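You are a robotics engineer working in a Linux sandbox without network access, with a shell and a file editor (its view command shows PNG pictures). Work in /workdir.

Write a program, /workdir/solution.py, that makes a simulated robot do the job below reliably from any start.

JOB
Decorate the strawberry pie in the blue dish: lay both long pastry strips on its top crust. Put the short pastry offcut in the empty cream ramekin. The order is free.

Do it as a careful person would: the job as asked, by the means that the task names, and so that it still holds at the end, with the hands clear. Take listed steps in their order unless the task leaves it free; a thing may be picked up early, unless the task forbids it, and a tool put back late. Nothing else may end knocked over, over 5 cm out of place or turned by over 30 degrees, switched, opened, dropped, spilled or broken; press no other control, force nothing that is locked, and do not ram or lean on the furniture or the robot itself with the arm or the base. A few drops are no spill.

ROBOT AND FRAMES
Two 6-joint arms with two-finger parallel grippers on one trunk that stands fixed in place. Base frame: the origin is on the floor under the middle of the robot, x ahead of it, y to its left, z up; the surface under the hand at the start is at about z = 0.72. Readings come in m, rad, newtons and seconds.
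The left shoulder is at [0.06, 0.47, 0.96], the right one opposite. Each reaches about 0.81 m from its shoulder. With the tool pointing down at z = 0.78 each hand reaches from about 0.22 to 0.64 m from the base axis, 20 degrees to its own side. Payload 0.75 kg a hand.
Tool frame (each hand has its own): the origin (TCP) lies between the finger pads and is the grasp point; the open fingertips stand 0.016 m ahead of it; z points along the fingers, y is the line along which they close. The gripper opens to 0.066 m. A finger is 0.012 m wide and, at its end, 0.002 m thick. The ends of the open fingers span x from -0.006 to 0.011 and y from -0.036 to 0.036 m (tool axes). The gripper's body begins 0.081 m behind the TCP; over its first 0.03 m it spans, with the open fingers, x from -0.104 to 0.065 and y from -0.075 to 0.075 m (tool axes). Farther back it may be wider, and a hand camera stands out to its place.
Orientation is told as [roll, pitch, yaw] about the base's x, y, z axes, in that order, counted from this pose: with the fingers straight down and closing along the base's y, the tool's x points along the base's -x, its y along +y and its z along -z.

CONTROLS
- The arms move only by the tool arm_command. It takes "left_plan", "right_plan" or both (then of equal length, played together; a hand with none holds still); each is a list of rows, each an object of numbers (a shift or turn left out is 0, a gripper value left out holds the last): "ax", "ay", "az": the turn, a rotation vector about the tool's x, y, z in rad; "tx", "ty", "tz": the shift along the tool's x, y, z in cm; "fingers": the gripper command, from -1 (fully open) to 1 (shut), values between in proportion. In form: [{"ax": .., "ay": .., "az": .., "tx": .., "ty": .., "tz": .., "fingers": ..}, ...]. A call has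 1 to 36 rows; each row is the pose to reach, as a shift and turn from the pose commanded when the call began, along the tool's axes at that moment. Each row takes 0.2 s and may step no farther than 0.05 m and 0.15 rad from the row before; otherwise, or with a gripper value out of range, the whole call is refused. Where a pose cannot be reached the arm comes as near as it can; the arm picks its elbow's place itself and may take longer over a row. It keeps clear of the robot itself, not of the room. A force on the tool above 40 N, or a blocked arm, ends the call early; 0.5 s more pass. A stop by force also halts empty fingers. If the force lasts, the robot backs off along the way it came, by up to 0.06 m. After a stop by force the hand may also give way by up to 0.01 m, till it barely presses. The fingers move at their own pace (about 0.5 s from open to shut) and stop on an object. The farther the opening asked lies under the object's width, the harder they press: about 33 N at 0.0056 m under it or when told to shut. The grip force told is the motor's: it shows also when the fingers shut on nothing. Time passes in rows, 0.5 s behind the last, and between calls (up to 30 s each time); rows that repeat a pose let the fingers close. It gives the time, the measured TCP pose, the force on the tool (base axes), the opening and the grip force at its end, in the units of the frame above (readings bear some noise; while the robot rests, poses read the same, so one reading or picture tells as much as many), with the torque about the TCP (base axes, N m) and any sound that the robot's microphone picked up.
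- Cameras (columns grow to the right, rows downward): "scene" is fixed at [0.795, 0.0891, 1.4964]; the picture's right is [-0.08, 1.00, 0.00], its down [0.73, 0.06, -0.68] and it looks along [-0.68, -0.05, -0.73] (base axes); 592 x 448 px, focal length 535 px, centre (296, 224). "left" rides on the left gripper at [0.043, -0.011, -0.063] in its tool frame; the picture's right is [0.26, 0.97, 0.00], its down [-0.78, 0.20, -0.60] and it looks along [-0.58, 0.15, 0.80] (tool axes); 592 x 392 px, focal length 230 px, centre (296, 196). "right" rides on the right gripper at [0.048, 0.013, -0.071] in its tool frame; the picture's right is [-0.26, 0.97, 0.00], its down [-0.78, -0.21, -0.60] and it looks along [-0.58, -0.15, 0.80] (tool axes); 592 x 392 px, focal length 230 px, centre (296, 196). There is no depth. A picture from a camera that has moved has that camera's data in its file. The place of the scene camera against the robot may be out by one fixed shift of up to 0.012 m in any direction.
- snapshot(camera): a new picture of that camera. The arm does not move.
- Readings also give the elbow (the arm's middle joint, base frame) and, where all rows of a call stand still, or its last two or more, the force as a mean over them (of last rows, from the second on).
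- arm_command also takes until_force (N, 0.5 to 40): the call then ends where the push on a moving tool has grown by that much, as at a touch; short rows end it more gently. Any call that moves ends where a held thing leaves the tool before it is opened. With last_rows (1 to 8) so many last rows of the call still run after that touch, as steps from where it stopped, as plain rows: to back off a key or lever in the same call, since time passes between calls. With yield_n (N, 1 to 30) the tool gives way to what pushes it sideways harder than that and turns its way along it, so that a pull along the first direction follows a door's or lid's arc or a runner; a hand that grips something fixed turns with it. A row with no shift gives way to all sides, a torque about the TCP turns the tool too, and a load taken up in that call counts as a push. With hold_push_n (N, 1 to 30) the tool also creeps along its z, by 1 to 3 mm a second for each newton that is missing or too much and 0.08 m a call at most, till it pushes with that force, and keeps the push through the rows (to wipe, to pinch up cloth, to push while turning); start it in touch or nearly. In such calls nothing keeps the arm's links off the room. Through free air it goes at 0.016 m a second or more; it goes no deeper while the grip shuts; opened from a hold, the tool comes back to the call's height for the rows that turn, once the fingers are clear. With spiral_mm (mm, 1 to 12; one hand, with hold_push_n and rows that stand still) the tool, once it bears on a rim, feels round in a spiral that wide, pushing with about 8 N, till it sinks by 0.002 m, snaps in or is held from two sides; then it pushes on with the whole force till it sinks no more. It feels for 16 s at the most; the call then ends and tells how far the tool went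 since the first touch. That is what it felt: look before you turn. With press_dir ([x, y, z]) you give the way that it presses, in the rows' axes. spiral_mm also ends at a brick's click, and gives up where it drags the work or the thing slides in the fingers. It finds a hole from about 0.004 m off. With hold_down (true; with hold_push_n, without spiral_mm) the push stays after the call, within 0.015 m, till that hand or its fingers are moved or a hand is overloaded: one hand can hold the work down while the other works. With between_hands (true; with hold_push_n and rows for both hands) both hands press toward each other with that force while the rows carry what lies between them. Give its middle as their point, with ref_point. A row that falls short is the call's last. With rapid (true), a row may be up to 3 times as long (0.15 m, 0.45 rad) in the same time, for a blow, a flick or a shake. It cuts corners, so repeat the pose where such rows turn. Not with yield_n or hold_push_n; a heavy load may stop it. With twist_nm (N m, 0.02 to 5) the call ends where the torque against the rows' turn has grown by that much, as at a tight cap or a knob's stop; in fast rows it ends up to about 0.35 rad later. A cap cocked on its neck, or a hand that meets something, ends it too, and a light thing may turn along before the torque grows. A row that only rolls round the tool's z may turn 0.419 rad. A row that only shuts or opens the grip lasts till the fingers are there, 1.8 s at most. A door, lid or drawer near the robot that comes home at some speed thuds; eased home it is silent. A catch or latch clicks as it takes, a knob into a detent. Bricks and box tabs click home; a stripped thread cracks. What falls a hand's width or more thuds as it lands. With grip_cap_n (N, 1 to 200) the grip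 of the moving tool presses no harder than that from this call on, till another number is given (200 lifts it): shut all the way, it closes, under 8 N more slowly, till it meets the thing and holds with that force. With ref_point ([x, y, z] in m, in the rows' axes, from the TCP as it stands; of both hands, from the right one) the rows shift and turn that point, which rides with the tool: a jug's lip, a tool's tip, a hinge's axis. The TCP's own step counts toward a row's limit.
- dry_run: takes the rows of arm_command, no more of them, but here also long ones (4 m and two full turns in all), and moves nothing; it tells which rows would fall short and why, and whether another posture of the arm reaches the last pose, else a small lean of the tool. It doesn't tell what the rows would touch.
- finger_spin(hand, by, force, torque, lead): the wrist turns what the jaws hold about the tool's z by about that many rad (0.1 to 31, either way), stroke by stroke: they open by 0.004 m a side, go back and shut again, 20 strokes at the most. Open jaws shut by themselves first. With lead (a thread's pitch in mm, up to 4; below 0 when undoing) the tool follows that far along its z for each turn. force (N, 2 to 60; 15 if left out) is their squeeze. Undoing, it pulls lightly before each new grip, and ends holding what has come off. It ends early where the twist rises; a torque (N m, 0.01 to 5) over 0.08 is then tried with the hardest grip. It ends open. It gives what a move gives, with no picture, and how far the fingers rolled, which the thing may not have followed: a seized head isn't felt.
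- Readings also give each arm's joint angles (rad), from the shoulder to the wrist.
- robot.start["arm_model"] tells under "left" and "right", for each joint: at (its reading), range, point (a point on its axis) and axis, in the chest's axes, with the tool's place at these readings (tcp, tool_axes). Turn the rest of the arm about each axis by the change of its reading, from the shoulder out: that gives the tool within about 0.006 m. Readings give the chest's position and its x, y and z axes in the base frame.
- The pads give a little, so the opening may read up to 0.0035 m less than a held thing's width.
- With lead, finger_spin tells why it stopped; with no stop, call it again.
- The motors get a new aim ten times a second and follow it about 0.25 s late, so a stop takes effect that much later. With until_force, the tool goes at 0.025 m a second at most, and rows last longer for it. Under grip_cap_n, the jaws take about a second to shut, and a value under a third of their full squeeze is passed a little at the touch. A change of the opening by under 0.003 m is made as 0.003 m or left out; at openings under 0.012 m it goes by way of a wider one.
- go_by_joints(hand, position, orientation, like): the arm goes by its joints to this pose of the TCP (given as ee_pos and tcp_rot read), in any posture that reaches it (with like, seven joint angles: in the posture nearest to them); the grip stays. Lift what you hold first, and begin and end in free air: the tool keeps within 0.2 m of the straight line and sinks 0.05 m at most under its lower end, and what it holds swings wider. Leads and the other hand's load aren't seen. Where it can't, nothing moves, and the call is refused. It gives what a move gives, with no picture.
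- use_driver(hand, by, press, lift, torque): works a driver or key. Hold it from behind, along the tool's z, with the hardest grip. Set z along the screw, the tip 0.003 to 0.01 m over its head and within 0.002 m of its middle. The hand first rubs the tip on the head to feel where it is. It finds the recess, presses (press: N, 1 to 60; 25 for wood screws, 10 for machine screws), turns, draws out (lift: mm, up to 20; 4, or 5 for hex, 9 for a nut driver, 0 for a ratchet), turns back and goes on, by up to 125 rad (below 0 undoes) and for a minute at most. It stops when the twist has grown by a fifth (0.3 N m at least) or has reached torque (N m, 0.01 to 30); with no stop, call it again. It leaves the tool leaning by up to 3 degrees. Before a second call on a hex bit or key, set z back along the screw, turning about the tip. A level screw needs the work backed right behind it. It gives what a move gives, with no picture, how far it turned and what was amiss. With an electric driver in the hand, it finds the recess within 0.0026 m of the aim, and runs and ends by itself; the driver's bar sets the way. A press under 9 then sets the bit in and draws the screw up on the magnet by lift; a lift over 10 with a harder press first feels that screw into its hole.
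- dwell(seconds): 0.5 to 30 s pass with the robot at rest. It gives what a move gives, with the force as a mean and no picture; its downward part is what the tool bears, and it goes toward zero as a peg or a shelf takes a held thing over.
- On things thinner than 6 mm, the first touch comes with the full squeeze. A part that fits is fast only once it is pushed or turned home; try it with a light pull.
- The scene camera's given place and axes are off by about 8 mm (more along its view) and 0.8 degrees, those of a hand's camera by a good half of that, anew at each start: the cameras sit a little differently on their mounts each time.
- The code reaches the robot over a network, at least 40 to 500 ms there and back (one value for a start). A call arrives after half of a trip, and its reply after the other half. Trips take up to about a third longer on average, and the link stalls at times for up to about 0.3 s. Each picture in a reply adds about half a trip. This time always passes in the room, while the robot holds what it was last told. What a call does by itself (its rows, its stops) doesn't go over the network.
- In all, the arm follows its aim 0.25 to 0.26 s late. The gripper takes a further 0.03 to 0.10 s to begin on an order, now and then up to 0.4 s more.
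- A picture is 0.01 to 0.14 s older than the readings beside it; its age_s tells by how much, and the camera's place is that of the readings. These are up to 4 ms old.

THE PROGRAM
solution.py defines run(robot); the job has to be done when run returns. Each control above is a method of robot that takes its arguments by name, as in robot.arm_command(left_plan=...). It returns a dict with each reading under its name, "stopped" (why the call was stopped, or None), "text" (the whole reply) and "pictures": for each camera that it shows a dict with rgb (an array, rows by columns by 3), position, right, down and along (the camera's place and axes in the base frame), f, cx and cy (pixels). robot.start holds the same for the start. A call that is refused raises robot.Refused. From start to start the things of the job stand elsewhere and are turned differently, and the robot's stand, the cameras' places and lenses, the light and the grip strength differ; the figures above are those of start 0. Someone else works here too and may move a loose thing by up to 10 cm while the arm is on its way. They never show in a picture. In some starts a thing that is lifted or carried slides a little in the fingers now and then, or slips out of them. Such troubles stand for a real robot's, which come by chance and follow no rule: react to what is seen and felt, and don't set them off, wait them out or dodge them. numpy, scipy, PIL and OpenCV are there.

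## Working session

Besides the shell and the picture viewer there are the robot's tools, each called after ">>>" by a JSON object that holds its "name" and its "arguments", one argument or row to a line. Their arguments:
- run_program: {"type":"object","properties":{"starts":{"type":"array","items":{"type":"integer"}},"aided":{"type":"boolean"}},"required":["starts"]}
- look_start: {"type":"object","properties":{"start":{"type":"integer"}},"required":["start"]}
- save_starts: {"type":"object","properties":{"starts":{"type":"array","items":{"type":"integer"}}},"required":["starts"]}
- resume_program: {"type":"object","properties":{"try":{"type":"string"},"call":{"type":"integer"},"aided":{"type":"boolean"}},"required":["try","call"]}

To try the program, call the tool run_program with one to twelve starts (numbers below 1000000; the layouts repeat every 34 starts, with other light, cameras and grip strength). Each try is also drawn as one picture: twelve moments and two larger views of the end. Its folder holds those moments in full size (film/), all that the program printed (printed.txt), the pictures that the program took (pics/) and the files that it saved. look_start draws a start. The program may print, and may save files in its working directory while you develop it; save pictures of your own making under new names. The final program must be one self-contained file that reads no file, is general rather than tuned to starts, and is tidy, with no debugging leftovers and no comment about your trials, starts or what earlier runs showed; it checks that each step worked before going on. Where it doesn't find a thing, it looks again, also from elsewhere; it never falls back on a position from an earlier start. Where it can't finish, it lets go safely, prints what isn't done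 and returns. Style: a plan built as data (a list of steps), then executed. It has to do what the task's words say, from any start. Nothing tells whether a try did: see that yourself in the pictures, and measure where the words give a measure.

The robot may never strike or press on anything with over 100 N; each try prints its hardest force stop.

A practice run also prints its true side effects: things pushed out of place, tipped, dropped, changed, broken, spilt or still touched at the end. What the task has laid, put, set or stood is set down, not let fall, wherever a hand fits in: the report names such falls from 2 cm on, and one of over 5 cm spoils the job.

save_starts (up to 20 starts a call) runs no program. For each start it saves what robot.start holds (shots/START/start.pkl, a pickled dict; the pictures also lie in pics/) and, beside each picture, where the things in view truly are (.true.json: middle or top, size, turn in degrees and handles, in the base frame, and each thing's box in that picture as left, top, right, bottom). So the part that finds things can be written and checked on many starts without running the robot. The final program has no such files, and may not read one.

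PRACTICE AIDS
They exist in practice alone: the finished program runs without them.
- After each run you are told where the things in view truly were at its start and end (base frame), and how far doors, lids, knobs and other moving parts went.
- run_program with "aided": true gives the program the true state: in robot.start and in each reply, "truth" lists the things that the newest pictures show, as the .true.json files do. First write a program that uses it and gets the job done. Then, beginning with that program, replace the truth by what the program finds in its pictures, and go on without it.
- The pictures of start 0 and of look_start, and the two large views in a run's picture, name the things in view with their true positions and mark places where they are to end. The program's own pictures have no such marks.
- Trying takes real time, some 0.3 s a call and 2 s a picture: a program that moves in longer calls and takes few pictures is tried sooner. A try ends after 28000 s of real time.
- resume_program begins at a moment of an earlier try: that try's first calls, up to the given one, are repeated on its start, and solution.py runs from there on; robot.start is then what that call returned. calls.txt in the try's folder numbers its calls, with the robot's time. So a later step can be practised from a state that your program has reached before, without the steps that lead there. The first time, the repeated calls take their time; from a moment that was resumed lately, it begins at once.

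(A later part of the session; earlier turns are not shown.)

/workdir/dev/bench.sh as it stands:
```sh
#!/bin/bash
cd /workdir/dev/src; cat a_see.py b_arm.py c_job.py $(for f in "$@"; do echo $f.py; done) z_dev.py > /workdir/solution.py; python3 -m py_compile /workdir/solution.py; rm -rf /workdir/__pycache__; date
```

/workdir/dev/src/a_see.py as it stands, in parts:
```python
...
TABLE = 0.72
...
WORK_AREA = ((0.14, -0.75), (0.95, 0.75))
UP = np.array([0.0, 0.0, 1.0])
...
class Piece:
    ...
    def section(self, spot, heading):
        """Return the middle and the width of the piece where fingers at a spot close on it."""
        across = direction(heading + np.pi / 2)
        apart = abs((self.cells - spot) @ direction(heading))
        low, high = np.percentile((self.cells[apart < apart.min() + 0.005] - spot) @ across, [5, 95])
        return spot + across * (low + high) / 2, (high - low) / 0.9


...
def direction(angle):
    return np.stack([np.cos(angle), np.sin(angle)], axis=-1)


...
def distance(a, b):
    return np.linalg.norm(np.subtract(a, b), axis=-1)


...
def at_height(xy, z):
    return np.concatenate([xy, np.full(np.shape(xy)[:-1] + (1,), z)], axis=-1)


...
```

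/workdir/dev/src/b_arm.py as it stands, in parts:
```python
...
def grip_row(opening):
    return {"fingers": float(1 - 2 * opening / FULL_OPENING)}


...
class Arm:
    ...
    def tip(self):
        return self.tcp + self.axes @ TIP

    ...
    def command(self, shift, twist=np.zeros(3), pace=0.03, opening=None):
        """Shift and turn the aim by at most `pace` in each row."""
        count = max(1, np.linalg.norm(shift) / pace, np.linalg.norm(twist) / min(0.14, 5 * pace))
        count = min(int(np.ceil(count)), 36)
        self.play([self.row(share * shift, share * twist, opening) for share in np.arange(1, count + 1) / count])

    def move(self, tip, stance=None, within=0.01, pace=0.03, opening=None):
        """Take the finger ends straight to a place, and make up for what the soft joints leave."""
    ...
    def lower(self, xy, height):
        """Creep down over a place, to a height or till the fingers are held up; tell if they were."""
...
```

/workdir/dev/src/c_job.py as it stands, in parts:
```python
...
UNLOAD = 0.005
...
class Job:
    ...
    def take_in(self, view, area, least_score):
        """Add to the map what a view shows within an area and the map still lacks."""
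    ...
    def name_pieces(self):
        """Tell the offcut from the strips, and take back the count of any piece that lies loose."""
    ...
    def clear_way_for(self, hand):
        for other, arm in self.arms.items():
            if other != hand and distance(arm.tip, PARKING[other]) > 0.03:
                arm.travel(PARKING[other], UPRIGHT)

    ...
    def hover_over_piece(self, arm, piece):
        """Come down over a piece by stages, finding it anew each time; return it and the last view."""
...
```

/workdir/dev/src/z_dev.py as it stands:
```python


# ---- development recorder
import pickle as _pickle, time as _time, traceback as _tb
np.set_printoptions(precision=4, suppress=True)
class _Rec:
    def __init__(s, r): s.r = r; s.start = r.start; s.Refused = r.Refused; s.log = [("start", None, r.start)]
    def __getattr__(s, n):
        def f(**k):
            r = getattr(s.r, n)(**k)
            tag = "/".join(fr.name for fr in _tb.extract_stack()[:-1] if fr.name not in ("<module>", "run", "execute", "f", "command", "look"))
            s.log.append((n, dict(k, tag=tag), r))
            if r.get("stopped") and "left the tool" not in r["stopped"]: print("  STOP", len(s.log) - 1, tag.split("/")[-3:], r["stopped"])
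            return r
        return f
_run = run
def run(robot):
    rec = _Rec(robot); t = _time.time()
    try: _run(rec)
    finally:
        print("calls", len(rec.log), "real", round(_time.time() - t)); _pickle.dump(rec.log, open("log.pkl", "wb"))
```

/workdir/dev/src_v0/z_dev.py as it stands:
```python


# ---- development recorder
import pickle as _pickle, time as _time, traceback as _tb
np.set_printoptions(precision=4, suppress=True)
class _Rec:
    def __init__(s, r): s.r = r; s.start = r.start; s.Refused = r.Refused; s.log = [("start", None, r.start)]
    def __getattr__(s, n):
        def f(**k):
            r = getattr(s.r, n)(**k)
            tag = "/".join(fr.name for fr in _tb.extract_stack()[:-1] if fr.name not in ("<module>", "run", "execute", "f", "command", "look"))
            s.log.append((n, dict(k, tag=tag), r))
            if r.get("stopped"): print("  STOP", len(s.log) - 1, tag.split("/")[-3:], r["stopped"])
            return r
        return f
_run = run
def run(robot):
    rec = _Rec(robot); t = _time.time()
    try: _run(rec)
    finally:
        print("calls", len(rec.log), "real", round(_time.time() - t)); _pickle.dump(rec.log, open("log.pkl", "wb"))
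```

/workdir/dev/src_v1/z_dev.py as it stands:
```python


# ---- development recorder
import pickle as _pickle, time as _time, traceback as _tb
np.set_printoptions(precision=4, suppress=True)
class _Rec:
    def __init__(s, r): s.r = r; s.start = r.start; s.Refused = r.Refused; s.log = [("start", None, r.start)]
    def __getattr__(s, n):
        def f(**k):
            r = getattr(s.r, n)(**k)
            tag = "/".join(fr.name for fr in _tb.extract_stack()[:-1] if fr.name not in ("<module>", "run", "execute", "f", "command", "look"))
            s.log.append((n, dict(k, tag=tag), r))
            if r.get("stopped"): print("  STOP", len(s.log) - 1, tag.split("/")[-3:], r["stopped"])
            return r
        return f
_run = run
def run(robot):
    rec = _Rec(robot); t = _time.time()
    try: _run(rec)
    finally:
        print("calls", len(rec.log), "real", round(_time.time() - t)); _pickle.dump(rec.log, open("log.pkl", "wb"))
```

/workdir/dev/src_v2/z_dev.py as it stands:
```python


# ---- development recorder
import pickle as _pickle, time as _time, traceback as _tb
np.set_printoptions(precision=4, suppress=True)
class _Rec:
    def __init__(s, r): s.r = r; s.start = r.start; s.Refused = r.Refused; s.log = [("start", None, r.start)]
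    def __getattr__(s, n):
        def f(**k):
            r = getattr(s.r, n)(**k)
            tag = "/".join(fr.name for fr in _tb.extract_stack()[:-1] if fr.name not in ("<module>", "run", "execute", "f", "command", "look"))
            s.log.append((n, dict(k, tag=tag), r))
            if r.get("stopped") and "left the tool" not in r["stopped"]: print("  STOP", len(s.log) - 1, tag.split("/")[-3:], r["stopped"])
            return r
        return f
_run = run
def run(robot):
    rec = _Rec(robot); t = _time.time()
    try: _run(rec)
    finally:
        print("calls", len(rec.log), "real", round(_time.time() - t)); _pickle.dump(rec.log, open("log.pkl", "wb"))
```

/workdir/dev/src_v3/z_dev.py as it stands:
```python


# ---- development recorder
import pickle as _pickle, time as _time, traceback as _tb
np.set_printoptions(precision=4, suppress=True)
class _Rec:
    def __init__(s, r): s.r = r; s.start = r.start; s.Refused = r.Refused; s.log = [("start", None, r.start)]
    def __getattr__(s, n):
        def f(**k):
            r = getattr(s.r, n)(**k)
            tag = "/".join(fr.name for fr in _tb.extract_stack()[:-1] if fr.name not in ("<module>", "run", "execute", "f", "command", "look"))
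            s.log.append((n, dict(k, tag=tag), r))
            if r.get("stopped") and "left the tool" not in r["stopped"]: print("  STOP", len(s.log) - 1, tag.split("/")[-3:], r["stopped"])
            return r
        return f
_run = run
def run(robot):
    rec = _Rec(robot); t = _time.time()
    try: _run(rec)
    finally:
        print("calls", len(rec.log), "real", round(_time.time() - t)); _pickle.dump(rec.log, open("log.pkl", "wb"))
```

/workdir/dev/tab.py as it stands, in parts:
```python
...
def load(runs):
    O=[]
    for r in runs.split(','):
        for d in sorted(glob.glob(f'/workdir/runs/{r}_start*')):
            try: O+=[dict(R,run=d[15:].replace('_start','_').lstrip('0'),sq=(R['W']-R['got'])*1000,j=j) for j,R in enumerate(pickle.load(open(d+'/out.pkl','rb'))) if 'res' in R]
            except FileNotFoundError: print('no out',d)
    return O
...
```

```bash
cd /workdir && cat > dev/src/w13.py <<'E'


def run(robot):
    job = Job(robot); job.take_in(job.scene, WORK_AREA, 0.45); job.name_pieces(); arm = job.arms["left"]; job.clear_way_for("left")
    G = lambda w, **k: dict(grip_row(w / 1000), **k)
    def go(rows, **k):
        t = arm.reading["time"]; arm.reading = robot.arm_command(left_plan=rows, **k); return arm.reading["time"] - t
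    rng = np.random.default_rng(int(abs(robot.start["left_wrist_force"][0]) * 1e5) + SEED); out = []; styles = list(rng.permutation(len(STYLES)))
    for name, piece in zip("AB", sorted([p for p in job.loose if p.kind == "strip"], key=lambda p: p.xy[0])):
        piece, view = job.hover_over_piece(arm, piece); ahead = direction(arm.stance.heading)
        for d in (0.003, -0.022, 0.026, 0.0145):
            style = STYLES[styles.pop()]
            spot, W = piece.section(piece.xy + d * ahead, arm.stance.heading); W *= 1000; w = W - 3.5
            arm.move(at_height(spot, TABLE + 0.014), within=0.004); arm.lower(spot, TABLE - 0.012); arm.command(UNLOAD * UP)
            pre, close = style
            eval(pre, dict(G=G, go=go, W=W, w=w)); lat = go([{}]) - 0.7
            t = eval(close, dict(G=G, go=go, W=W, w=w)) - lat; e = [arm.opening * 1000 - w]
            for _ in range(2): go([{}]); e.append(arm.opening * 1000 - w)
            z0 = arm.tip[2]; arm.command(0.008 * UP)
            for _ in range(8):
                if arm.tip[2] < z0 + 0.006: arm.command(0.004 * UP)
            T = [x for x in robot.snapshot(camera="left")["truth"] if x["name"] == "pastry strip"]
            top = min(T, key=lambda x: distance(x["centre"], arm.tip))["top_z"] - TABLE
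            out.append(dict(style=style, name=name, d=d, t=t, e=e, lift=(arm.tip[2] - z0) * 1000, top=top * 1000, w=w))
            arm.lower(spot, z0); go([G(26)], grip_cap_n=200); arm.command(0.025 * UP)
    _pickle.dump(out, open("out.pkl", "wb"))
E
cat > dev/src/m.py <<'E'
SEED = 0
STYLES = [(f"go([G(W+{a})]) if abs(W+{a}-26) > 3.2 else (go([G(40)]), go([G(W+{a})]))", "go([G(w)])") for a in (2, 5, 8, 11, 14, 17, 20, 23)]
E
cat > dev/xs.py <<'E'
import sys,glob,pickle,re,numpy as np,collections
T=collections.defaultdict(dict); S=[]
for r in sys.argv[1].split(','):
  for d in sorted(glob.glob(f'/workdir/runs/{r}_start*')):
    try: O=pickle.load(open(d+'/out.pkl','rb'))
    except Exception: continue
    S.append(d[23:])
    for R in O:
        k=R.get('key') or int(re.search(r'W\+(\d+)',R['style'][0]).group(1))
        odd=max(abs(x-R['e'][-1]) for x in R['e'])>1
        T[k].setdefault(d[23:],[]).append(f"{R['name']}{R['t']:.1f}{'!' if odd else ''}{'' if R['top']-R['lift']>3 else 'X'}")
print('   ',*[s.ljust(7) for s in S])
for k in sorted(T): print(str(k).ljust(3),*[','.join(T[k].get(s,[])).ljust(7) for s in S])
E
dev/bench.sh w13 m
```

```text
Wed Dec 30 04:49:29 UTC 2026
```

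>>> {"name": "run_program", "arguments": {
  "starts": [2,9,39,46,56,61],
  "aided": true
}}

```text
start 2: the program ran to its end; ended at 334 s after 278 calls; force stops 0; side effects: strip is still touched; picture: runs/046_start2/film.png
truly, at the start (base frame, m): pastry offcut middle [0.379, -0.07, 0.722]; ramekin middle [0.354, -0.291, 0.743], turned -179.0 degrees; pastry strip middle [0.349, 0.028, 0.722]; strawberry pie middle [0.372, 0.337, 0.753]; pastry strip middle [0.449, 0.035, 0.722]; pie dish middle [0.372, 0.334, 0.751], turned 0.0 degrees; baking sheet middle [0.39, 0.33, 0.729], turned 0.0 degrees
truly, at the end (base frame, m): pastry offcut middle [0.379, -0.07, 0.722]; ramekin middle [0.354, -0.291, 0.743], turned -179.0 degrees; pastry strip middle [0.35, 0.033, 0.722]; strawberry pie middle [0.372, 0.337, 0.753]; pastry strip middle [0.437, 0.031, 0.724]; baking sheet middle [0.39, 0.33, 0.729], turned 0.0 degrees; pie dish middle [0.372, 0.334, 0.751], turned 0.0 degrees; spatula middle [0.803, -0.234, 0.827], turned -164.0 degrees; dough ball middle [0.555, -0.668, 0.753]
calls 279 real 755

start 9: the program ran to its end; ended at 233 s after 261 calls; force stops 0; side effects: strip is still touched; picture: runs/046_start9/film.png
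truly, at the start (base frame, m): pastry offcut middle [0.379, -0.07, 0.722]; ramekin middle [0.275, -0.206, 0.743], turned -97.0 degrees; pastry strip middle [0.349, 0.028, 0.722]; strawberry pie middle [0.372, 0.337, 0.753]; pastry strip middle [0.449, 0.035, 0.722]; pie dish middle [0.372, 0.334, 0.751], turned 0.0 degrees; baking sheet middle [0.39, 0.33, 0.729], turned 0.0 degrees
truly, at the end (base frame, m): pastry offcut middle [0.379, -0.07, 0.722]; ramekin middle [0.275, -0.206, 0.743], turned -97.0 degrees; pastry strip middle [0.351, 0.019, 0.723]; strawberry pie middle [0.372, 0.337, 0.753]; pastry strip middle [0.469, 0.027, 0.722]; baking sheet middle [0.39, 0.33, 0.729], turned 0.0 degrees; pie dish middle [0.372, 0.334, 0.751], turned 0.0 degrees; glass measuring jug middle [0.8, -0.05, 0.779], turned -90.0 degrees; spatula middle [0.803, -0.234, 0.827], turned -164.0 degrees
calls 262 real 545

start 39: the program ran to its end; ended at 222 s after 271 calls; force stops 0; side effects: strip is still touched; picture: runs/046_start39/film.png
truly, at the start (base frame, m): pastry offcut middle [0.379, -0.02, 0.722]; ramekin middle [0.329, -0.122, 0.743], turned -89.0 degrees; pastry strip middle [0.349, 0.078, 0.722]; strawberry pie middle [0.372, 0.387, 0.753]; pastry strip middle [0.449, 0.085, 0.722]; pie dish middle [0.372, 0.384, 0.751], turned 0.0 degrees; baking sheet middle [0.39, 0.38, 0.729], turned 0.0 degrees
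truly, at the end (base frame, m): pastry offcut middle [0.379, -0.02, 0.722]; ramekin middle [0.329, -0.122, 0.743], turned -89.0 degrees; pastry strip middle [0.346, 0.083, 0.722]; strawberry pie middle [0.372, 0.387, 0.753]; pastry strip middle [0.449, 0.085, 0.723]; baking sheet middle [0.39, 0.38, 0.729], turned 0.0 degrees; pie dish middle [0.372, 0.384, 0.751], turned 0.0 degrees; glass measuring jug middle [0.8, 0.0, 0.779], turned -90.0 degrees; dough ball middle [0.555, -0.618, 0.753]; pastry board middle [0.55, -0.62, 0.728], turned -88.0 degrees; spatula middle [0.803, -0.184, 0.827], turned -164.0 degrees
calls 272 real 623

start 46: the program ran to its end; ended at 232 s after 272 calls; force stops 0; side effects: strip is still touched; picture: runs/046_start46/film.png
truly, at the start (base frame, m): pastry offcut middle [0.379, -0.07, 0.722]; ramekin middle [0.381, -0.213, 0.743], turned 15.0 degrees; pastry strip middle [0.349, 0.028, 0.722]; strawberry pie middle [0.372, 0.337, 0.753]; pastry strip middle [0.449, 0.035, 0.722]; pie dish middle [0.372, 0.334, 0.751], turned 0.0 degrees; baking sheet middle [0.39, 0.33, 0.729], turned 0.0 degrees
truly, at the end (base frame, m): pastry offcut middle [0.379, -0.07, 0.722]; ramekin middle [0.381, -0.213, 0.743], turned 15.0 degrees; pastry strip middle [0.342, 0.03, 0.722]; strawberry pie middle [0.372, 0.337, 0.753]; pastry strip middle [0.461, 0.041, 0.723]; baking sheet middle [0.39, 0.33, 0.729], turned 0.0 degrees; pie dish middle [0.372, 0.334, 0.751], turned 0.0 degrees; glass measuring jug middle [0.8, -0.05, 0.779], turned -90.0 degrees; spatula middle [0.803, -0.234, 0.827], turned -164.0 degrees
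calls 273 real 656

start 56: the program ran to its end; ended at 260 s after 270 calls; force stops 0; side effects: strip is still touched; picture: runs/046_start56/film.png
truly, at the start (base frame, m): pastry offcut middle [0.379, 0.03, 0.722]; ramekin middle [0.345, -0.177, 0.743], turned 41.0 degrees; pastry strip middle [0.349, 0.128, 0.722]; strawberry pie middle [0.372, 0.437, 0.753]; pastry strip middle [0.449, 0.135, 0.722]; pie dish middle [0.372, 0.434, 0.751], turned 0.0 degrees; baking sheet middle [0.39, 0.43, 0.729], turned 0.0 degrees
truly, at the end (base frame, m): ramekin middle [0.345, -0.177, 0.743], turned 41.0 degrees; pastry strip middle [0.347, 0.124, 0.722]; strawberry pie middle [0.372, 0.437, 0.753]; pastry strip middle [0.441, 0.136, 0.722]; baking sheet middle [0.39, 0.43, 0.729], turned 0.0 degrees; pie dish middle [0.372, 0.434, 0.751], turned 0.0 degrees; glass measuring jug middle [0.8, 0.05, 0.779], turned -90.0 degrees; dough ball middle [0.555, -0.568, 0.753]; pastry board middle [0.55, -0.57, 0.728], turned -88.0 degrees
calls 271 real 597

start 61: the program ran to its end; ended at 214 s after 266 calls; force stops 0; side effects: none; picture: runs/046_start61/film.png
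truly, at the start (base frame, m): pastry offcut middle [0.379, -0.07, 0.722]; ramekin middle [0.274, -0.216, 0.743], turned -7.0 degrees; pastry strip middle [0.349, 0.028, 0.722]; strawberry pie middle [0.372, 0.337, 0.753]; pastry strip middle [0.449, 0.035, 0.722]; pie dish middle [0.372, 0.334, 0.751], turned 0.0 degrees; baking sheet middle [0.39, 0.33, 0.729], turned 0.0 degrees
truly, at the end (base frame, m): pastry offcut middle [0.379, -0.07, 0.722]; ramekin middle [0.274, -0.216, 0.743], turned -7.0 degrees; pastry strip middle [0.348, 0.021, 0.722]; strawberry pie middle [0.372, 0.337, 0.753]; pastry strip middle [0.464, 0.026, 0.722]; baking sheet middle [0.39, 0.33, 0.729], turned 0.0 degrees; pie dish middle [0.372, 0.334, 0.751], turned 0.0 degrees; glass measuring jug middle [0.8, -0.05, 0.779], turned -90.0 degrees; spatula middle [0.803, -0.234, 0.827], turned -164.0 degrees
calls 267 real 512
```

```bash
cd /workdir && python3 dev/xs.py 046
```

```text
    2       39      46      56      61      9      
2   B0.8    A1.5X   B1.0    B0.9X   B1.0    B0.6   
5   B0.8    A0.8    B0.8    A1.1    B0.8    B1.0X  
8   A1.6    B5.6    B0.8    A1.0    B0.8X   B0.9X  
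11  A5.4    B1.7    A1.4X   A0.7    A0.8    A1.0   
14  B5.5    B0.8X   A0.9    B0.9    A5.6    A0.8   
17  A1.3    A1.5    B1.0    A1.6X   B1.0X   A5.4   
20  A5.6    B1.0    A5.4    B0.9    A0.8    B0.9   
23  B0.9    A1.0    A0.9    B5.5    A1.7X   A1.1   
```

```bash
cd /workdir && ls && wc -l dev/src/*.py && cat dev/build.sh dev/bench.sh dev/ed.py && cat dev/src/a_see.py
```

```text
dev
pics
runs
shots
solution.py
start0
  356 dev/src/a_see.py
  234 dev/src/b_arm.py
   51 dev/src/bench.py
   79 dev/src/bn.py
  364 dev/src/c_job.py
    2 dev/src/m.py
   34 dev/src/probe.py
   16 dev/src/v1.py
   23 dev/src/v2.py
   13 dev/src/v3.py
    7 dev/src/v4.py
    8 dev/src/v5.py
   10 dev/src/v6.py
    9 dev/src/v7.py
   25 dev/src/v8.py
   19 dev/src/w1.py
   19 dev/src/w10.py
   23 dev/src/w11.py
   17 dev/src/w12.py
   26 dev/src/w13.py
   20 dev/src/w2.py
   14 dev/src/w3.py
    5 dev/src/w4.py
    6 dev/src/w5.py
   32 dev/src/w6.py
   16 dev/src/w7.py
   14 dev/src/w8.py
   21 dev/src/w9.py
   54 dev/src/x1.py
    7 dev/src/x1a.py
   58 dev/src/x2.py
    3 dev/src/x2a.py
   62 dev/src/x3.py
    3 dev/src/x3a.py
   13 dev/src/x4.py
   21 dev/src/z_dev.py
 1684 total
#!/bin/bash
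cd /workdir/dev/src
cat a_see.py b_arm.py c_job.py > ../core.py
if [ "$1" = final ]; then cp ../core.py /workdir/solution.py; else cat ../core.py z_dev.py > /workdir/solution.py; fi
python3 -m py_compile /workdir/solution.py && wc -l /workdir/solution.py; rm -rf /workdir/__pycache__
#!/bin/bash
cd /workdir/dev/src; cat a_see.py b_arm.py c_job.py $(for f in "$@"; do echo $f.py; done) z_dev.py > /workdir/solution.py; python3 -m py_compile /workdir/solution.py; rm -rf /workdir/__pycache__; date
def sub(path, old, new):
    s=open(path).read(); assert s.count(old)==1,(path,old[:60],s.count(old)); open(path,'w').write(s.replace(old,new))
def between(path, a, b, new):
    s=open(path).read(); i=s.index(a); j=s.index(b,i) if b else len(s); open(path,'w').write(s[:i]+new+s[j:])
A,B,C='/workdir/dev/src/a_see.py','/workdir/dev/src/b_arm.py','/workdir/dev/src/c_job.py'
"""Lay two pastry strips on the pie's top crust and put the offcut in the cream ramekin.

The scene camera gives a rough map, from which a plan (a list of steps) is built. Each step is
steered and checked with the hand's own camera. After the plan, or after a step that failed, the
table is surveyed anew and whatever is still to do is planned again.

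Units are metres and radians, in the base frame unless the tool's axes are named.
"""
from dataclasses import dataclass, replace

import cv2
import numpy as np
from scipy.ndimage import grey_closing, map_coordinates
from scipy.spatial.transform import Rotation

TABLE = 0.72
PASTRY_TOP = TABLE + 0.003
SLAT_PITCHES = (0.04, 0.065)
TRAVEL_HEIGHT = TABLE + 0.13  # lets a hanging strip clear the pie's rim
WORK_AREA = ((0.14, -0.75), (0.95, 0.75))

UP = np.array([0.0, 0.0, 1.0])
POINTING_DOWN = np.diag([-1.0, 1.0, -1.0])
FULL_OPENING = 0.066
# In the tool's axes: the point between the finger ends, and the edge of one finger end (with y
# counted outward from its pad).
TIP = np.array([0.003, 0.0, 0.016])
FINGER_EDGE = np.array([[0.0112, 0.0060, 0.0020], [0.0078, 0.0005, 0.0160],
                        [-0.0019, 0.0004, 0.0165], [-0.0096, 0.0026, 0.0005]])


@dataclass(frozen=True)
class Vessel:
    """A round thing that takes pastry; rim and floor are heights in the base frame."""
    name: str
    radius: float
    rim: float
    floor: float
    foot_radius: float  # 0 where the side differs in colour from the top
    hover: float  # the height at which the fingers arrive over it
    release: float  # how wide they may open in it
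    sway: float  # how far they may sway over it


PIE = Vessel("pie", 0.124, rim=TABLE + 0.054, floor=TABLE + 0.055, foot_radius=0.0,
             hover=TABLE + 0.105, release=0.05, sway=0.024)
RAMEKIN = Vessel("ramekin", 0.0445, rim=TABLE + 0.044, floor=TABLE + 0.006, foot_radius=0.04,
                 hover=TABLE + 0.085, release=0.032, sway=0.02)
BARE_TABLE = Vessel("table", 0.0, rim=TABLE, floor=TABLE, foot_radius=0.0,
                    hover=TABLE + 0.07, release=0.05, sway=0.024)


@dataclass
class Piece:
    """A piece of pastry that lies loose; it is clear where bare table was seen all round it."""
    xy: np.ndarray
    angle: float
    area: float
    clear: bool
    cells: np.ndarray
    kind: str = None

    @property
    def small(self):
        return self.area < 680e-6

    def section(self, spot, heading):
        """Return the middle and the width of the piece where fingers at a spot close on it."""
        across = direction(heading + np.pi / 2)
        apart = abs((self.cells - spot) @ direction(heading))
        low, high = np.percentile((self.cells[apart < apart.min() + 0.005] - spot) @ across, [5, 95])
        return spot + across * (low + high) / 2, (high - low) / 0.9


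# ------------------------------------------------------------------------------------- geometry

def unit(vectors):
    return vectors / np.linalg.norm(vectors, axis=-1, keepdims=True)


def direction(angle):
    return np.stack([np.cos(angle), np.sin(angle)], axis=-1)


def wrap(angle, period=2 * np.pi):
    return (angle + period / 2) % period - period / 2


def distance(a, b):
    return np.linalg.norm(np.subtract(a, b), axis=-1)


def turn(vector):
    return Rotation.from_rotvec(vector).as_matrix()


def turn_vector(matrix):
    return Rotation.from_matrix(matrix).as_rotvec()


def at_height(xy, z):
    return np.concatenate([xy, np.full(np.shape(xy)[:-1] + (1,), z)], axis=-1)


def grid(*ranges):
    return np.stack(np.meshgrid(*ranges, indexing="ij"), axis=-1)


def spread(half, step):
    return np.arange(-round(half / step), round(half / step) + 1) * step


def around(xy, half):
    return np.asarray(xy) - half, np.asarray(xy) + half


def cells_of(area, step):
    (x0, y0), (x1, y1) = area
    return grid(np.arange(x0, x1, step), np.arange(y0, y1, step))


def disc(diameter, step):
    size = int(diameter / step) | 1
    return cv2.getStructuringElement(cv2.MORPH_ELLIPSE, (size, size))


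def grow(mask, by, step):
    return cv2.dilate(mask.astype(np.uint8), disc(2 * by, step)) > 0


# --------------------------------------------------------------------------------------- seeing

class View:
    """A picture with its camera's pose, split into lightness, yellowness and redness."""

    def __init__(self, picture):
        self.rgb = np.asarray(picture["rgb"], np.uint8)
        self.position = np.array(picture["position"], float)
        self.axes = np.column_stack([picture[name] for name in ("right", "down", "along")])
        self.focal = picture["f"]
        self.centre = np.array([picture["cx"], picture["cy"]]) - 0.5
        smooth = cv2.GaussianBlur(self.rgb.astype(np.float32), (0, 0), 0.7)
        red, green, blue = cv2.split(np.log(smooth + 10))
        self.light = smooth.mean(axis=2) / max(np.percentile(smooth.mean(axis=2), 95), 1.0)
        self.glare = np.interp(smooth.mean(axis=2), (200, 235), (0.0, 1.0))
        self.yellow = green - blue
        self.red = red - green - np.percentile((red - green)[self.light > 0.4], 15)  # less the colour cast

    def swing(self, rotation, pivot):
        self.position = pivot + rotation @ (self.position - pivot)
        self.axes = rotation @ self.axes

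    def pixels(self, points):
        local = (points - self.position) @ self.axes
        return self.centre + self.focal * local[..., :2] / np.maximum(local[..., 2:], 1e-4)

    def rays(self, pixels):
        return unit(at_height((pixels - self.centre) / self.focal, 1.0) @ self.axes.T)

    def sample(self, image, points, outside=0.0):
        return read_pixels(image, self.pixels(points), outside)


def read_pixels(image, pixels, outside=0.0):
    return map_coordinates(image, [pixels[..., 1], pixels[..., 0]], order=1, cval=outside)


def fit_camera_mount(view, tcp, axes, opening):
    """Find how far a hand camera sits from its told place, from where it sees the finger ends.

    Returns the shift in the tool's axes and how clearly the fingers stood out (0 to 1).
    """
    shares = np.linspace(0.1, 0.9, 9)[:, None]
    points, normals = [], []
    for side in (-1, 1):
        edge = tcp + ((FINGER_EDGE + [0, opening / 2, 0]) * [1, side, 1]) @ axes.T
        for start, end in zip(edge, edge[1:]):
            along = unit(view.pixels(end) - view.pixels(start))
            points.extend(start + shares * (end - start))
            normals.extend([side * np.array([-along[1], along[0]])] * len(shares))
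    points, normals = np.array(points), np.array(normals)
    shade = np.log(view.light + 0.05)
    best = np.zeros(3)
    for half, step, band in ((0.012, 0.001, 2.5), (0.0015, 0.00025, 1.2)):
        across = spread(half, step)
        shifts = best + grid(across, across, 2 * across).reshape(-1, 3) @ view.axes.T
        pixels = view.pixels(points - shifts[:, None])
        contrast = read_pixels(shade, pixels + band * normals) - read_pixels(shade, pixels - band * normals)
        scores = np.tanh(contrast).mean(axis=1)
        best = shifts[scores.argmax()]
    return axes.T @ best, scores.max()


def fit_table_tilt(view):
    """Return the turn that makes the table level in this view, or None if too little of it shows.

    The gaps between the slats are parallel, which gives the slope along them, and evenly
    spaced, which gives the slope across them.
    """
    lines = cv2.createLineSegmentDetector().detect(cv2.cvtColor(view.rgb, cv2.COLOR_RGB2GRAY))[0]
    if lines is None:
        return None
    ends = lines.reshape(-1, 2, 2)
    rays = view.rays(ends)
    lengths, middles = distance(ends[:, 0], ends[:, 1]), unit(rays.sum(axis=1))
    height = view.position[2] - TABLE
    near = (lengths > 18) & (-middles[:, 2] > height / np.hypot(height, 0.38))
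    if near.sum() < 12:
        return None
    lengths, middles, normals = lengths[near], middles[near], unit(np.cross(rays[near, 0], rays[near, 1]))

    def agreement(ways):
        miss = (ways @ normals.T) / np.sqrt(1.001 - (ways @ middles.T) ** 2)
        return np.exp(-(miss / 0.012) ** 2)

    bearing, slope = grid(np.arange(0, np.pi, 0.009), spread(0.2, 0.009)).reshape(-1, 2).T
    ways = unit(np.column_stack([direction(bearing), slope]))
    along = ways[(agreement(ways) @ lengths).argmax()]
    for _ in range(4):
        along = np.linalg.eigh((normals.T * agreement(along) * lengths ** 2) @ normals)[1][:, 0]
    gaps = agreement(along) > 0.2
    if gaps.sum() < 12 or lengths[gaps].sum() < 1500:
        return None

    across = unit(np.cross(UP, along))
    up = np.cross(along, across)
    angles = np.arctan2(middles[gaps] @ across, -middles[gaps] @ up)
    dark_side = np.sign(np.cross(normals[gaps], middles[gaps]) @ along)
    weights = np.sqrt(lengths[gaps]) / np.sqrt(lengths[gaps]).sum()
    slope, pitch = grid(spread(0.2, 0.002), np.geomspace(*SLAT_PITCHES, 150)).reshape(-1, 2).T
    phases = np.exp(2j * np.pi * height * np.tan(angles - slope[:, None]) / pitch[:, None])
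    evenness = sum(np.abs(phases @ (weights * (dark_side == side))) for side in (-1, 1))
    if evenness.max() < 0.85:
        return None
    slope = slope[evenness.argmax()]
    return turn(np.cross(up * np.cos(slope) - across * np.sin(slope), UP))


def room_from_gaps(view, places):
    """Tell how far each of some neighbouring places lies from the middle of a gap between slats."""
    middle, steps = places.mean(axis=0), spread(0.1, 0.001)
    ways = direction(np.radians(np.arange(0, 180, 1.5)))
    frames = np.stack([ways, ways[:, ::-1] * [-1, 1]], axis=1)
    points = middle + grid(steps, spread(0.08, 0.008)) @ frames[:, None]
    shade = np.log(view.sample(view.light, at_height(points, TABLE)) + 0.05)
    depths = np.minimum(grey_closing(shade, (1, 13, 1)) - shade, 0.7).mean(axis=2)
    best = depths.var(axis=1).argmax()
    pitches = np.linspace(*SLAT_PITCHES, 100)
    waves = np.exp(2j * np.pi * steps / pitches[:, None]) @ np.maximum(depths[best] - np.median(depths[best]), 0) ** 2
    pitch, wave = pitches[abs(waves).argmax()], waves[abs(waves).argmax()]
    return abs(wrap((places - middle) @ ways[best] - np.angle(wave) / (2 * np.pi) * pitch, pitch))


def find_pieces(view, area, step):
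    """Find the loose pastry in an area: small patches, yellower than the plain top around them."""
    cells = cells_of(area, step)
    points = at_height(cells, PASTRY_TOP)
    light, yellow, red = (view.sample(image, points) for image in (view.light, view.yellow, view.red))
    bleach = 1 / (1 + 0.8 * view.sample(view.glare, points))
    seen = light > 0.16
    if not seen.any():
        return []
    usual = np.median(yellow[seen])
    coded = np.clip(np.where(seen, yellow - usual, 0) * 400 + 128, 0, 255).astype(np.uint8)
    ground = usual + (cv2.medianBlur(coded, int(0.05 / step) | 1).astype(float) - 128) / 400
    excess = (yellow - ground) / bleach
    pastry = (seen & (excess > 0.09) & (red < 0.35)).astype(np.uint8)
    cores = cv2.morphologyEx(pastry, cv2.MORPH_OPEN, disc(0.0065, step))
    count, labels = cv2.connectedComponents(pastry & cv2.dilate(cores, disc(0.018, step)))
    candidates = []
    for label in range(1, count):
        patch = (labels == label) & (cores > 0)
        size = patch.sum() * step ** 2
        if 190e-6 < size < 1700e-6 and np.median(excess[patch]) > 0.115:
            offsets = cells[patch] - cells[patch].mean(axis=0)
            axis = np.linalg.eigh(offsets.T @ offsets)[1][:, 1]
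            length, width = np.ptp(offsets @ axis) + step, np.ptp(offsets @ [-axis[1], axis[0]]) + step
            if 0.016 < length < 0.11 and width < 0.05 and 0.0065 < size / length < 0.026:
                candidates.append((patch, np.arctan2(axis[1], axis[0]), size))
    taken = grow(np.isin(labels, [labels[patch][0] for patch, _, _ in candidates]) & (cores > 0), 0.004, step)
    pieces = []
    for patch, angle, size in candidates:
        ring = grow(patch, 0.014, step) & ~taken
        plain = ring & seen & (yellow < np.median((yellow - 0.08 * bleach)[patch])) & (red < np.median(red[patch]) + 0.1)
        if plain.sum() > max(0.8 * (ring & seen).sum(), 0.3 * ring.sum()):
            on_table = 0.9 < np.median(light[ring]) / np.median(light[patch]) < 1.3
            clear = on_table and plain.sum() > 0.92 * ring.sum()
            pieces.append(Piece(cells[patch].mean(axis=0), angle, size, clear, cells[patch]))
    return pieces


def find_bare_table(view, near, step):
    """Return the places around a piece of pastry that have 6 cm of bare table on every side."""
    cells = cells_of(around(near, 0.4), step)
    points = at_height(cells, TABLE)
    light, yellow, red = (view.sample(image, points) for image in (view.light, view.yellow, view.red))
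    sample = (abs(distance(cells, near) - 0.04) < 0.015) & (light > 0.16)
    bare = (light > 0.45 * np.median(light[sample])) & (yellow < np.median(yellow[sample]) + 0.06) \
        & (red < np.median(red[sample]) + 0.06)
    bare = cv2.morphologyEx(bare.astype(np.uint8), cv2.MORPH_CLOSE, disc(0.016, step))
    return cells[cv2.erode(bare, disc(0.12, step), borderValue=0) > 0]


def pastry_at_fingers(view, tcp, axes):
    """Mark the square millimetres right beside the finger ends that have the colour of pastry."""
    points = tcp + grid(np.linspace(0.007, 0.018, 12), spread(0.018, 0.001), [0.017]).reshape(-1, 3) @ axes.T
    table = np.median(view.yellow[view.light > 0.7])
    return (view.sample(view.yellow, points) > table + 0.1) & (view.sample(view.light, points) > 0.12)


def floor_points(vessel, xy, radius):
    """Return one point for each square millimetre of a vessel's floor around a place."""
    cells = cells_of(around(xy, radius), 0.001)
    return at_height(cells[distance(cells, xy) < radius], vessel.floor)


def shows_in_ramekin(view, xy):
    """Tell if a patch of the ramekin's floor is more orange than the rest, as pastry is."""
    orange = view.sample(view.yellow + view.red, floor_points(RAMEKIN, xy, 0.028))
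    return (orange > np.median(orange) + 0.08).sum() > 60


def shows_on_pie(before, after, xy):
    """Tell if the crust has changed around a place; a strip differs from it only by its shading."""
    points = floor_points(PIE, xy, 0.05)
    change = np.log((after.sample(after.light, points) + 0.05) / (before.sample(before.light, points) + 0.05))
    return (abs(change - np.median(change)) > 0.07).sum() > 80


def outline_scores(view, vessel, centres, band):
    """Tell for each centre how well a yellowish outline of the vessel's shape stands there."""
    normals = direction(np.linspace(0, 2 * np.pi, 48, endpoint=False))
    edge = centres[:, None] + vessel.radius * normals
    if vessel.foot_radius:
        eye, scale = view.position[:2], (view.position[2] - vessel.rim) / (view.position[2] - TABLE)
        foot = eye + (centres[:, None] + vessel.foot_radius * normals - eye) * scale
        edge = np.where(((foot - edge) * normals).sum(axis=-1, keepdims=True) > 0, foot, edge)
    lit = np.where((view.light > 0.2) & (view.red < 0.35), view.yellow, np.nan)
    surroundings = lit if vessel.foot_radius else view.yellow
    inside, middle, outside = (view.sample(image, at_height(edge + offset * normals, vessel.rim), np.nan)
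                               for image, offset in ((lit, -band), (lit, -0.5 * vessel.radius), (surroundings, band)))
    contrast = np.tanh((np.fmin(inside, middle + 0.03) - outside) / 0.12)
    seen = ~np.isnan(inside + outside)
    return np.where(seen, contrast, 0).sum(axis=1) / np.maximum(seen.sum(axis=1), 0.35 * len(normals)) \
        * (0.7 + 0.3 * seen.mean(axis=1))


def find_vessel(view, vessel, area, least_score=0.45):
    """Return the middle of the pie or the ramekin within an area, or None."""
    band = 0.003 + 0.05 * vessel.radius
    centres = cells_of(area, 0.006).reshape(-1, 2)
    best = centres[outline_scores(view, vessel, centres, band + 0.002).argmax()]
    centres = cells_of(around(best, 0.008), 0.001).reshape(-1, 2)
    scores = outline_scores(view, vessel, centres, band)
    top = scores > scores.max() - 0.03
    return centres[top].mean(axis=0) if scores.max() > least_score else None
```

```bash
cd /workdir && cat dev/src/b_arm.py
```

```text
# ------------------------------------------------------------------------------------- reaching

SHOULDERS = {"left": np.array([0.06, 0.47, 0.96]), "right": np.array([0.06, -0.47, 0.96])}
PARKING = {"left": np.array([0.27, 0.40, 0.97]), "right": np.array([0.27, -0.40, 0.97])}
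PLATFORM_FRONT, PLATFORM_TOP = 0.18, 0.833
EASY_REACH, FULL_REACH = 0.545, 0.592
LEVEL_LEAN = 0.03  # the finger ends are level at this lean
# In the tool's axes: the wrist, and the outermost corners of the gripper's body.
WRIST = np.array([0.0, 0.0, -0.2])
BODY = np.array([[x, side * y, z] for side in (-1, 1) for x, y, z in (
    (0.03, 0.075, -0.075), (-0.03, 0.075, -0.075), (0.065, 0.025, -0.07), (-0.12, 0.025, -0.081))])
HEADINGS = np.radians(np.arange(0, 360, 10))
LEANS = np.radians(np.arange(-22, 47, 2))
LIFT_OFF = (0.015, 0.04, 0.075, 0.11)  # row by row, gathering speed


@dataclass(frozen=True)
class Stance:
    """How a hand stands: the fingers close across the heading and lean forward along it."""
    heading: float
    lean: float
    strain: float = 0.0


def tool_axes(heading, lean):
    angles = np.stack(np.broadcast_arrays(np.negative(lean), heading), axis=-1)
    return Rotation.from_euler("yz", angles).as_matrix() @ POINTING_DOWN


def bearing(hand, xy):
    offset = np.asarray(xy)[..., :2] - SHOULDERS[hand][:2]
    return np.arctan2(offset[..., 1], offset[..., 0])


def strain(hand, tip, headings, leans, vessels):
    """Rate how hard stances are at a place: 0 is easy, infinite is out of reach or in collision."""
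    axes = tool_axes(headings, leans)
    reach = distance(tip + axes @ (WRIST - TIP), SHOULDERS[hand])
    roll = abs(wrap(headings - bearing(hand, tip)))
    body = tip + (BODY - TIP) @ axes.transpose(0, 2, 1)
    room = np.minimum(body[..., 2] - TABLE, np.maximum(body[..., 0] - PLATFORM_FRONT, body[..., 2] - PLATFORM_TOP))
    for vessel, xy in vessels.items():
        room = np.minimum(room, np.maximum(distance(body[..., :2], xy) - vessel.radius - 0.015,
                                           body[..., 2] - vessel.rim - 0.013))
    room = room.min(axis=1)
    slant = abs(leans - LEVEL_LEAN)  # even a slight one leaves the pinch to the fingers' corners
    cost = (np.maximum(reach - EASY_REACH, 0) / 0.03) ** 2 + 3 * np.tanh(slant / 0.1) + (slant / 0.25) ** 2 \
        + (roll / 2) ** 2 + (np.maximum(0.03 - room, 0) / 0.01) ** 2
    return np.where((reach < FULL_REACH) & (room > 0.004) & (roll < 2.6), cost, np.inf)


def best_stance(hand, tip, vessels, headings=HEADINGS, penalties=0.0):
    """Choose the easiest stance at a place from among some headings, each with its penalty."""
    index, leans = grid(np.arange(len(headings)), LEANS).reshape(-1, 2).T
    headings, penalties = (np.broadcast_to(values, len(headings))[index.astype(int)] for values in (headings, penalties))
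    costs = strain(hand, tip, headings, leans, vessels) + penalties
    best, outward = costs.argmin(), bearing(hand, tip)
    return Stance(outward + wrap(headings[best] - outward), leans[best], costs[best])


def gripping_stance(hand, piece, vessels):
    """Choose the stance for taking a piece across its width; the short offcut allows some skew."""
    skews = np.radians([-20, -10, 0, 10, 20] if piece.kind == "offcut" else [0])
    headings = np.concatenate([piece.angle + skews, piece.angle + np.pi + skews])
    return best_stance(hand, at_height(piece.xy, TABLE), vessels, headings, np.tile((skews / 0.2) ** 2, 2))


def grip_row(opening):
    return {"fingers": float(1 - 2 * opening / FULL_OPENING)}


class Setback(Exception):
    """A step did not work, so the table has to be surveyed again."""


class Arm:
    """One arm with its hand and camera. The joints are soft, so every move goes by the readings."""

    def __init__(self, robot, hand):
        self.robot, self.hand = robot, hand
        self.reading = robot.start
        self.error = np.eye(3)
        self.stance = Stance(0.0, 0.0)
        self.home = self.tip
        self.load = None
        shift, quality = fit_camera_mount(View(robot.start["pictures"][hand]), self.tcp, self.axes, self.opening)
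        self.mount = shift if quality > 0.35 else np.zeros(3)
        self.look(robot.start["pictures"][hand])

    @property
    def tcp(self):
        return np.array(self.reading[f"{self.hand}_ee_pos"])

    @property
    def read_axes(self):
        return Rotation.from_euler("xyz", self.reading[f"{self.hand}_tcp_rot"]).as_matrix() @ POINTING_DOWN

    @property
    def axes(self):
        """The tool's true axes: the read ones, with the error that the camera has shown."""
        return self.read_axes @ self.error

    @property
    def tip(self):
        return self.tcp + self.axes @ TIP

    @property
    def opening(self):
        return self.reading[f"{self.hand}_gripper_width"]

    def look(self, picture=None, level=True):
        """Take a picture, and level both it and the tool's axes by the table where that shows."""
        view = View(picture or self.robot.snapshot(camera=self.hand)["pictures"][self.hand])
        view.position += self.read_axes @ self.mount
        view.swing(self.axes @ self.read_axes.T, self.tcp)
        tilt = fit_table_tilt(view) if level else None
        if tilt is not None:
            error = self.read_axes.T @ tilt @ self.axes
            if np.linalg.norm(turn_vector(error)) < 0.16:
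                self.error = error
                view.swing(tilt, self.tcp)
        return view

    def play(self, rows):
        """Run rows; soft pastry comes and goes in the grip's sense, so only other stops count."""
        self.reading = self.robot.arm_command(**{f"{self.hand}_plan": rows})
        if self.reading["stopped"] and "left the tool" not in self.reading["stopped"]:
            raise Setback(f"the {self.hand} hand ran into something")

    def row(self, shift, twist=(0, 0, 0), opening=None):
        """Write a shift (base axes) and a turn (tool axes) of the aim as a row."""
        values = np.r_[100 * self.read_axes.T @ shift, twist].tolist()
        return dict(zip(("tx", "ty", "tz", "ax", "ay", "az"), values), **({} if opening is None else grip_row(opening)))

    def command(self, shift, twist=np.zeros(3), pace=0.03, opening=None):
        """Shift and turn the aim by at most `pace` in each row."""
        count = max(1, np.linalg.norm(shift) / pace, np.linalg.norm(twist) / min(0.14, 5 * pace))
        count = min(int(np.ceil(count)), 36)
        self.play([self.row(share * shift, share * twist, opening) for share in np.arange(1, count + 1) / count])

    def move(self, tip, stance=None, within=0.01, pace=0.03, opening=None):
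        """Take the finger ends straight to a place, and make up for what the soft joints leave."""
        stance = stance or self.stance
        if abs(stance.heading - self.stance.heading) > 2.4:
            halfway = Stance((stance.heading + self.stance.heading) / 2, (stance.lean + self.stance.lean) / 2)
            self.move((tip + self.tip) / 2, halfway, 0.05, pace, opening)
        self.stance = stance
        axes = tool_axes(stance.heading, stance.lean)
        for _ in range(4):
            twist = self.error @ turn_vector(self.axes.T @ axes)
            if distance(tip, self.tip) < within and np.linalg.norm(twist) < 0.02 + 2 * within:
                return
            self.command(tip - axes @ TIP - self.tcp, twist, pace, opening)
        if distance(tip, self.tip) > within + 0.02:
            raise Setback(f"the {self.hand} hand did not get to {np.round(tip, 2)}")

    def rise(self, height, pace=0.03):
        """Draw the hand back along its fingers, but no more than upward, to at least that height."""
        gain = height - self.tip[2]
        if gain > 0.015:
            back = min(gain, 0.08) * np.tan(self.stance.lean) * direction(self.stance.heading)
            self.move(at_height(self.tip[:2] - back, height), within=0.015, pace=pace)

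    def travel(self, tip, stance, pace=0.03, opening=None):
        """Go to a place over the top of everything that stands on the table."""
        self.rise(TRAVEL_HEIGHT, pace)
        if distance(tip[:2], self.tip[:2]) > 0.04 or abs(stance.heading - self.stance.heading) > 0.3:
            self.move(at_height(tip[:2], max(tip[2], TRAVEL_HEIGHT)), stance, 0.025, pace, opening)
        self.move(tip, stance, pace=pace, opening=opening)

    def swing(self, tip, stance):
        """Lift a load and carry it to a place in one go, as pastry draws out while it hangs."""
        start, top = self.tip, TRAVEL_HEIGHT - self.tip[2]
        shift = tip - start
        twist = self.error @ turn_vector(self.axes.T @ tool_axes(stance.heading, stance.lean))
        lifts = [lift for lift in LIFT_OFF if lift < top]
        count = int(np.ceil(max(3, np.linalg.norm(shift[:2]) / 0.042, np.linalg.norm(twist) / 0.13)))
        if abs(stance.heading - self.stance.heading) < 2.4 and count < 30:
            heights = np.r_[np.full(count - 2, top), np.linspace(top, max(shift[2], top - 0.05), 3)[1:]]
            heights[0] = min(top, max(lifts, default=0.0) + 0.025)
            shares = np.arange(1, count + 1) / count
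            self.play([self.row(lift * UP) for lift in lifts]
                      + [self.row(at_height(share * shift[:2], height), share * twist) for share, height in zip(shares, heights)])
            if not self.reading["stopped"]:
                self.stance = stance
                return
        self.travel(tip, stance, pace=0.045)

    def lower(self, xy, height):
        """Creep down over a place, to a height or till the fingers are held up; tell if they were."""
        axes = tool_axes(self.stance.heading, self.stance.lean)
        stalls = 0
        for _ in range(40):
            before = self.tip
            if before[2] < height + 0.0015:
                break
            sideways = np.clip(0.7 * (xy - before[:2]), -0.004, 0.004) * (stalls == 0)
            down = np.clip(0.6 * (before[2] - max(height, TABLE + 0.003)), 0.002, 0.01)
            self.command(np.r_[sideways, -down], 0.3 * self.error @ turn_vector(self.axes.T @ axes))
            stalls = stalls + 1 if before[2] - self.tip[2] < 0.0005 else 0
            if stalls >= (2 if self.tip[2] < max(height, TABLE) + 0.007 else 8):
                return True
        return False

    def set_opening(self, opening):
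        for _ in range(2):
            if abs(self.opening - opening) > 0.002:
                self.play([grip_row(opening)] * 2)

    def squeeze(self, opening):
        """Close on pastry, and hold still till the fingers read the same twice; they hunt at its touch."""
        self.play([grip_row(opening)])
        for _ in range(4):
            before = self.opening
            self.play([{}])
            if abs(self.opening - before) < 0.001 and abs(self.opening - opening) < 0.002:
                return

    def sway(self, reach):
        """Swing the hand from side to side, which pulls off pastry that clings to a finger."""
        self.play([{"ty": 100 * reach * side} for side in (1, 1, -1, -1) * 7] + [{}])

    def has_pastry(self):
        """Tell if pastry hangs at the fingers; it has to show against three patches of the table."""
        pastry = True
        for shift in (None, 0.03 * direction(self.stance.heading + np.pi / 2), 0.02 * direction(self.stance.heading)):
            if shift is not None:
                self.command(at_height(-shift, 0.0), pace=0.015)
            pastry = pastry & pastry_at_fingers(self.look(level=False), self.tcp, self.axes)
            if pastry.sum() < 12:
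                return False
        return True
```

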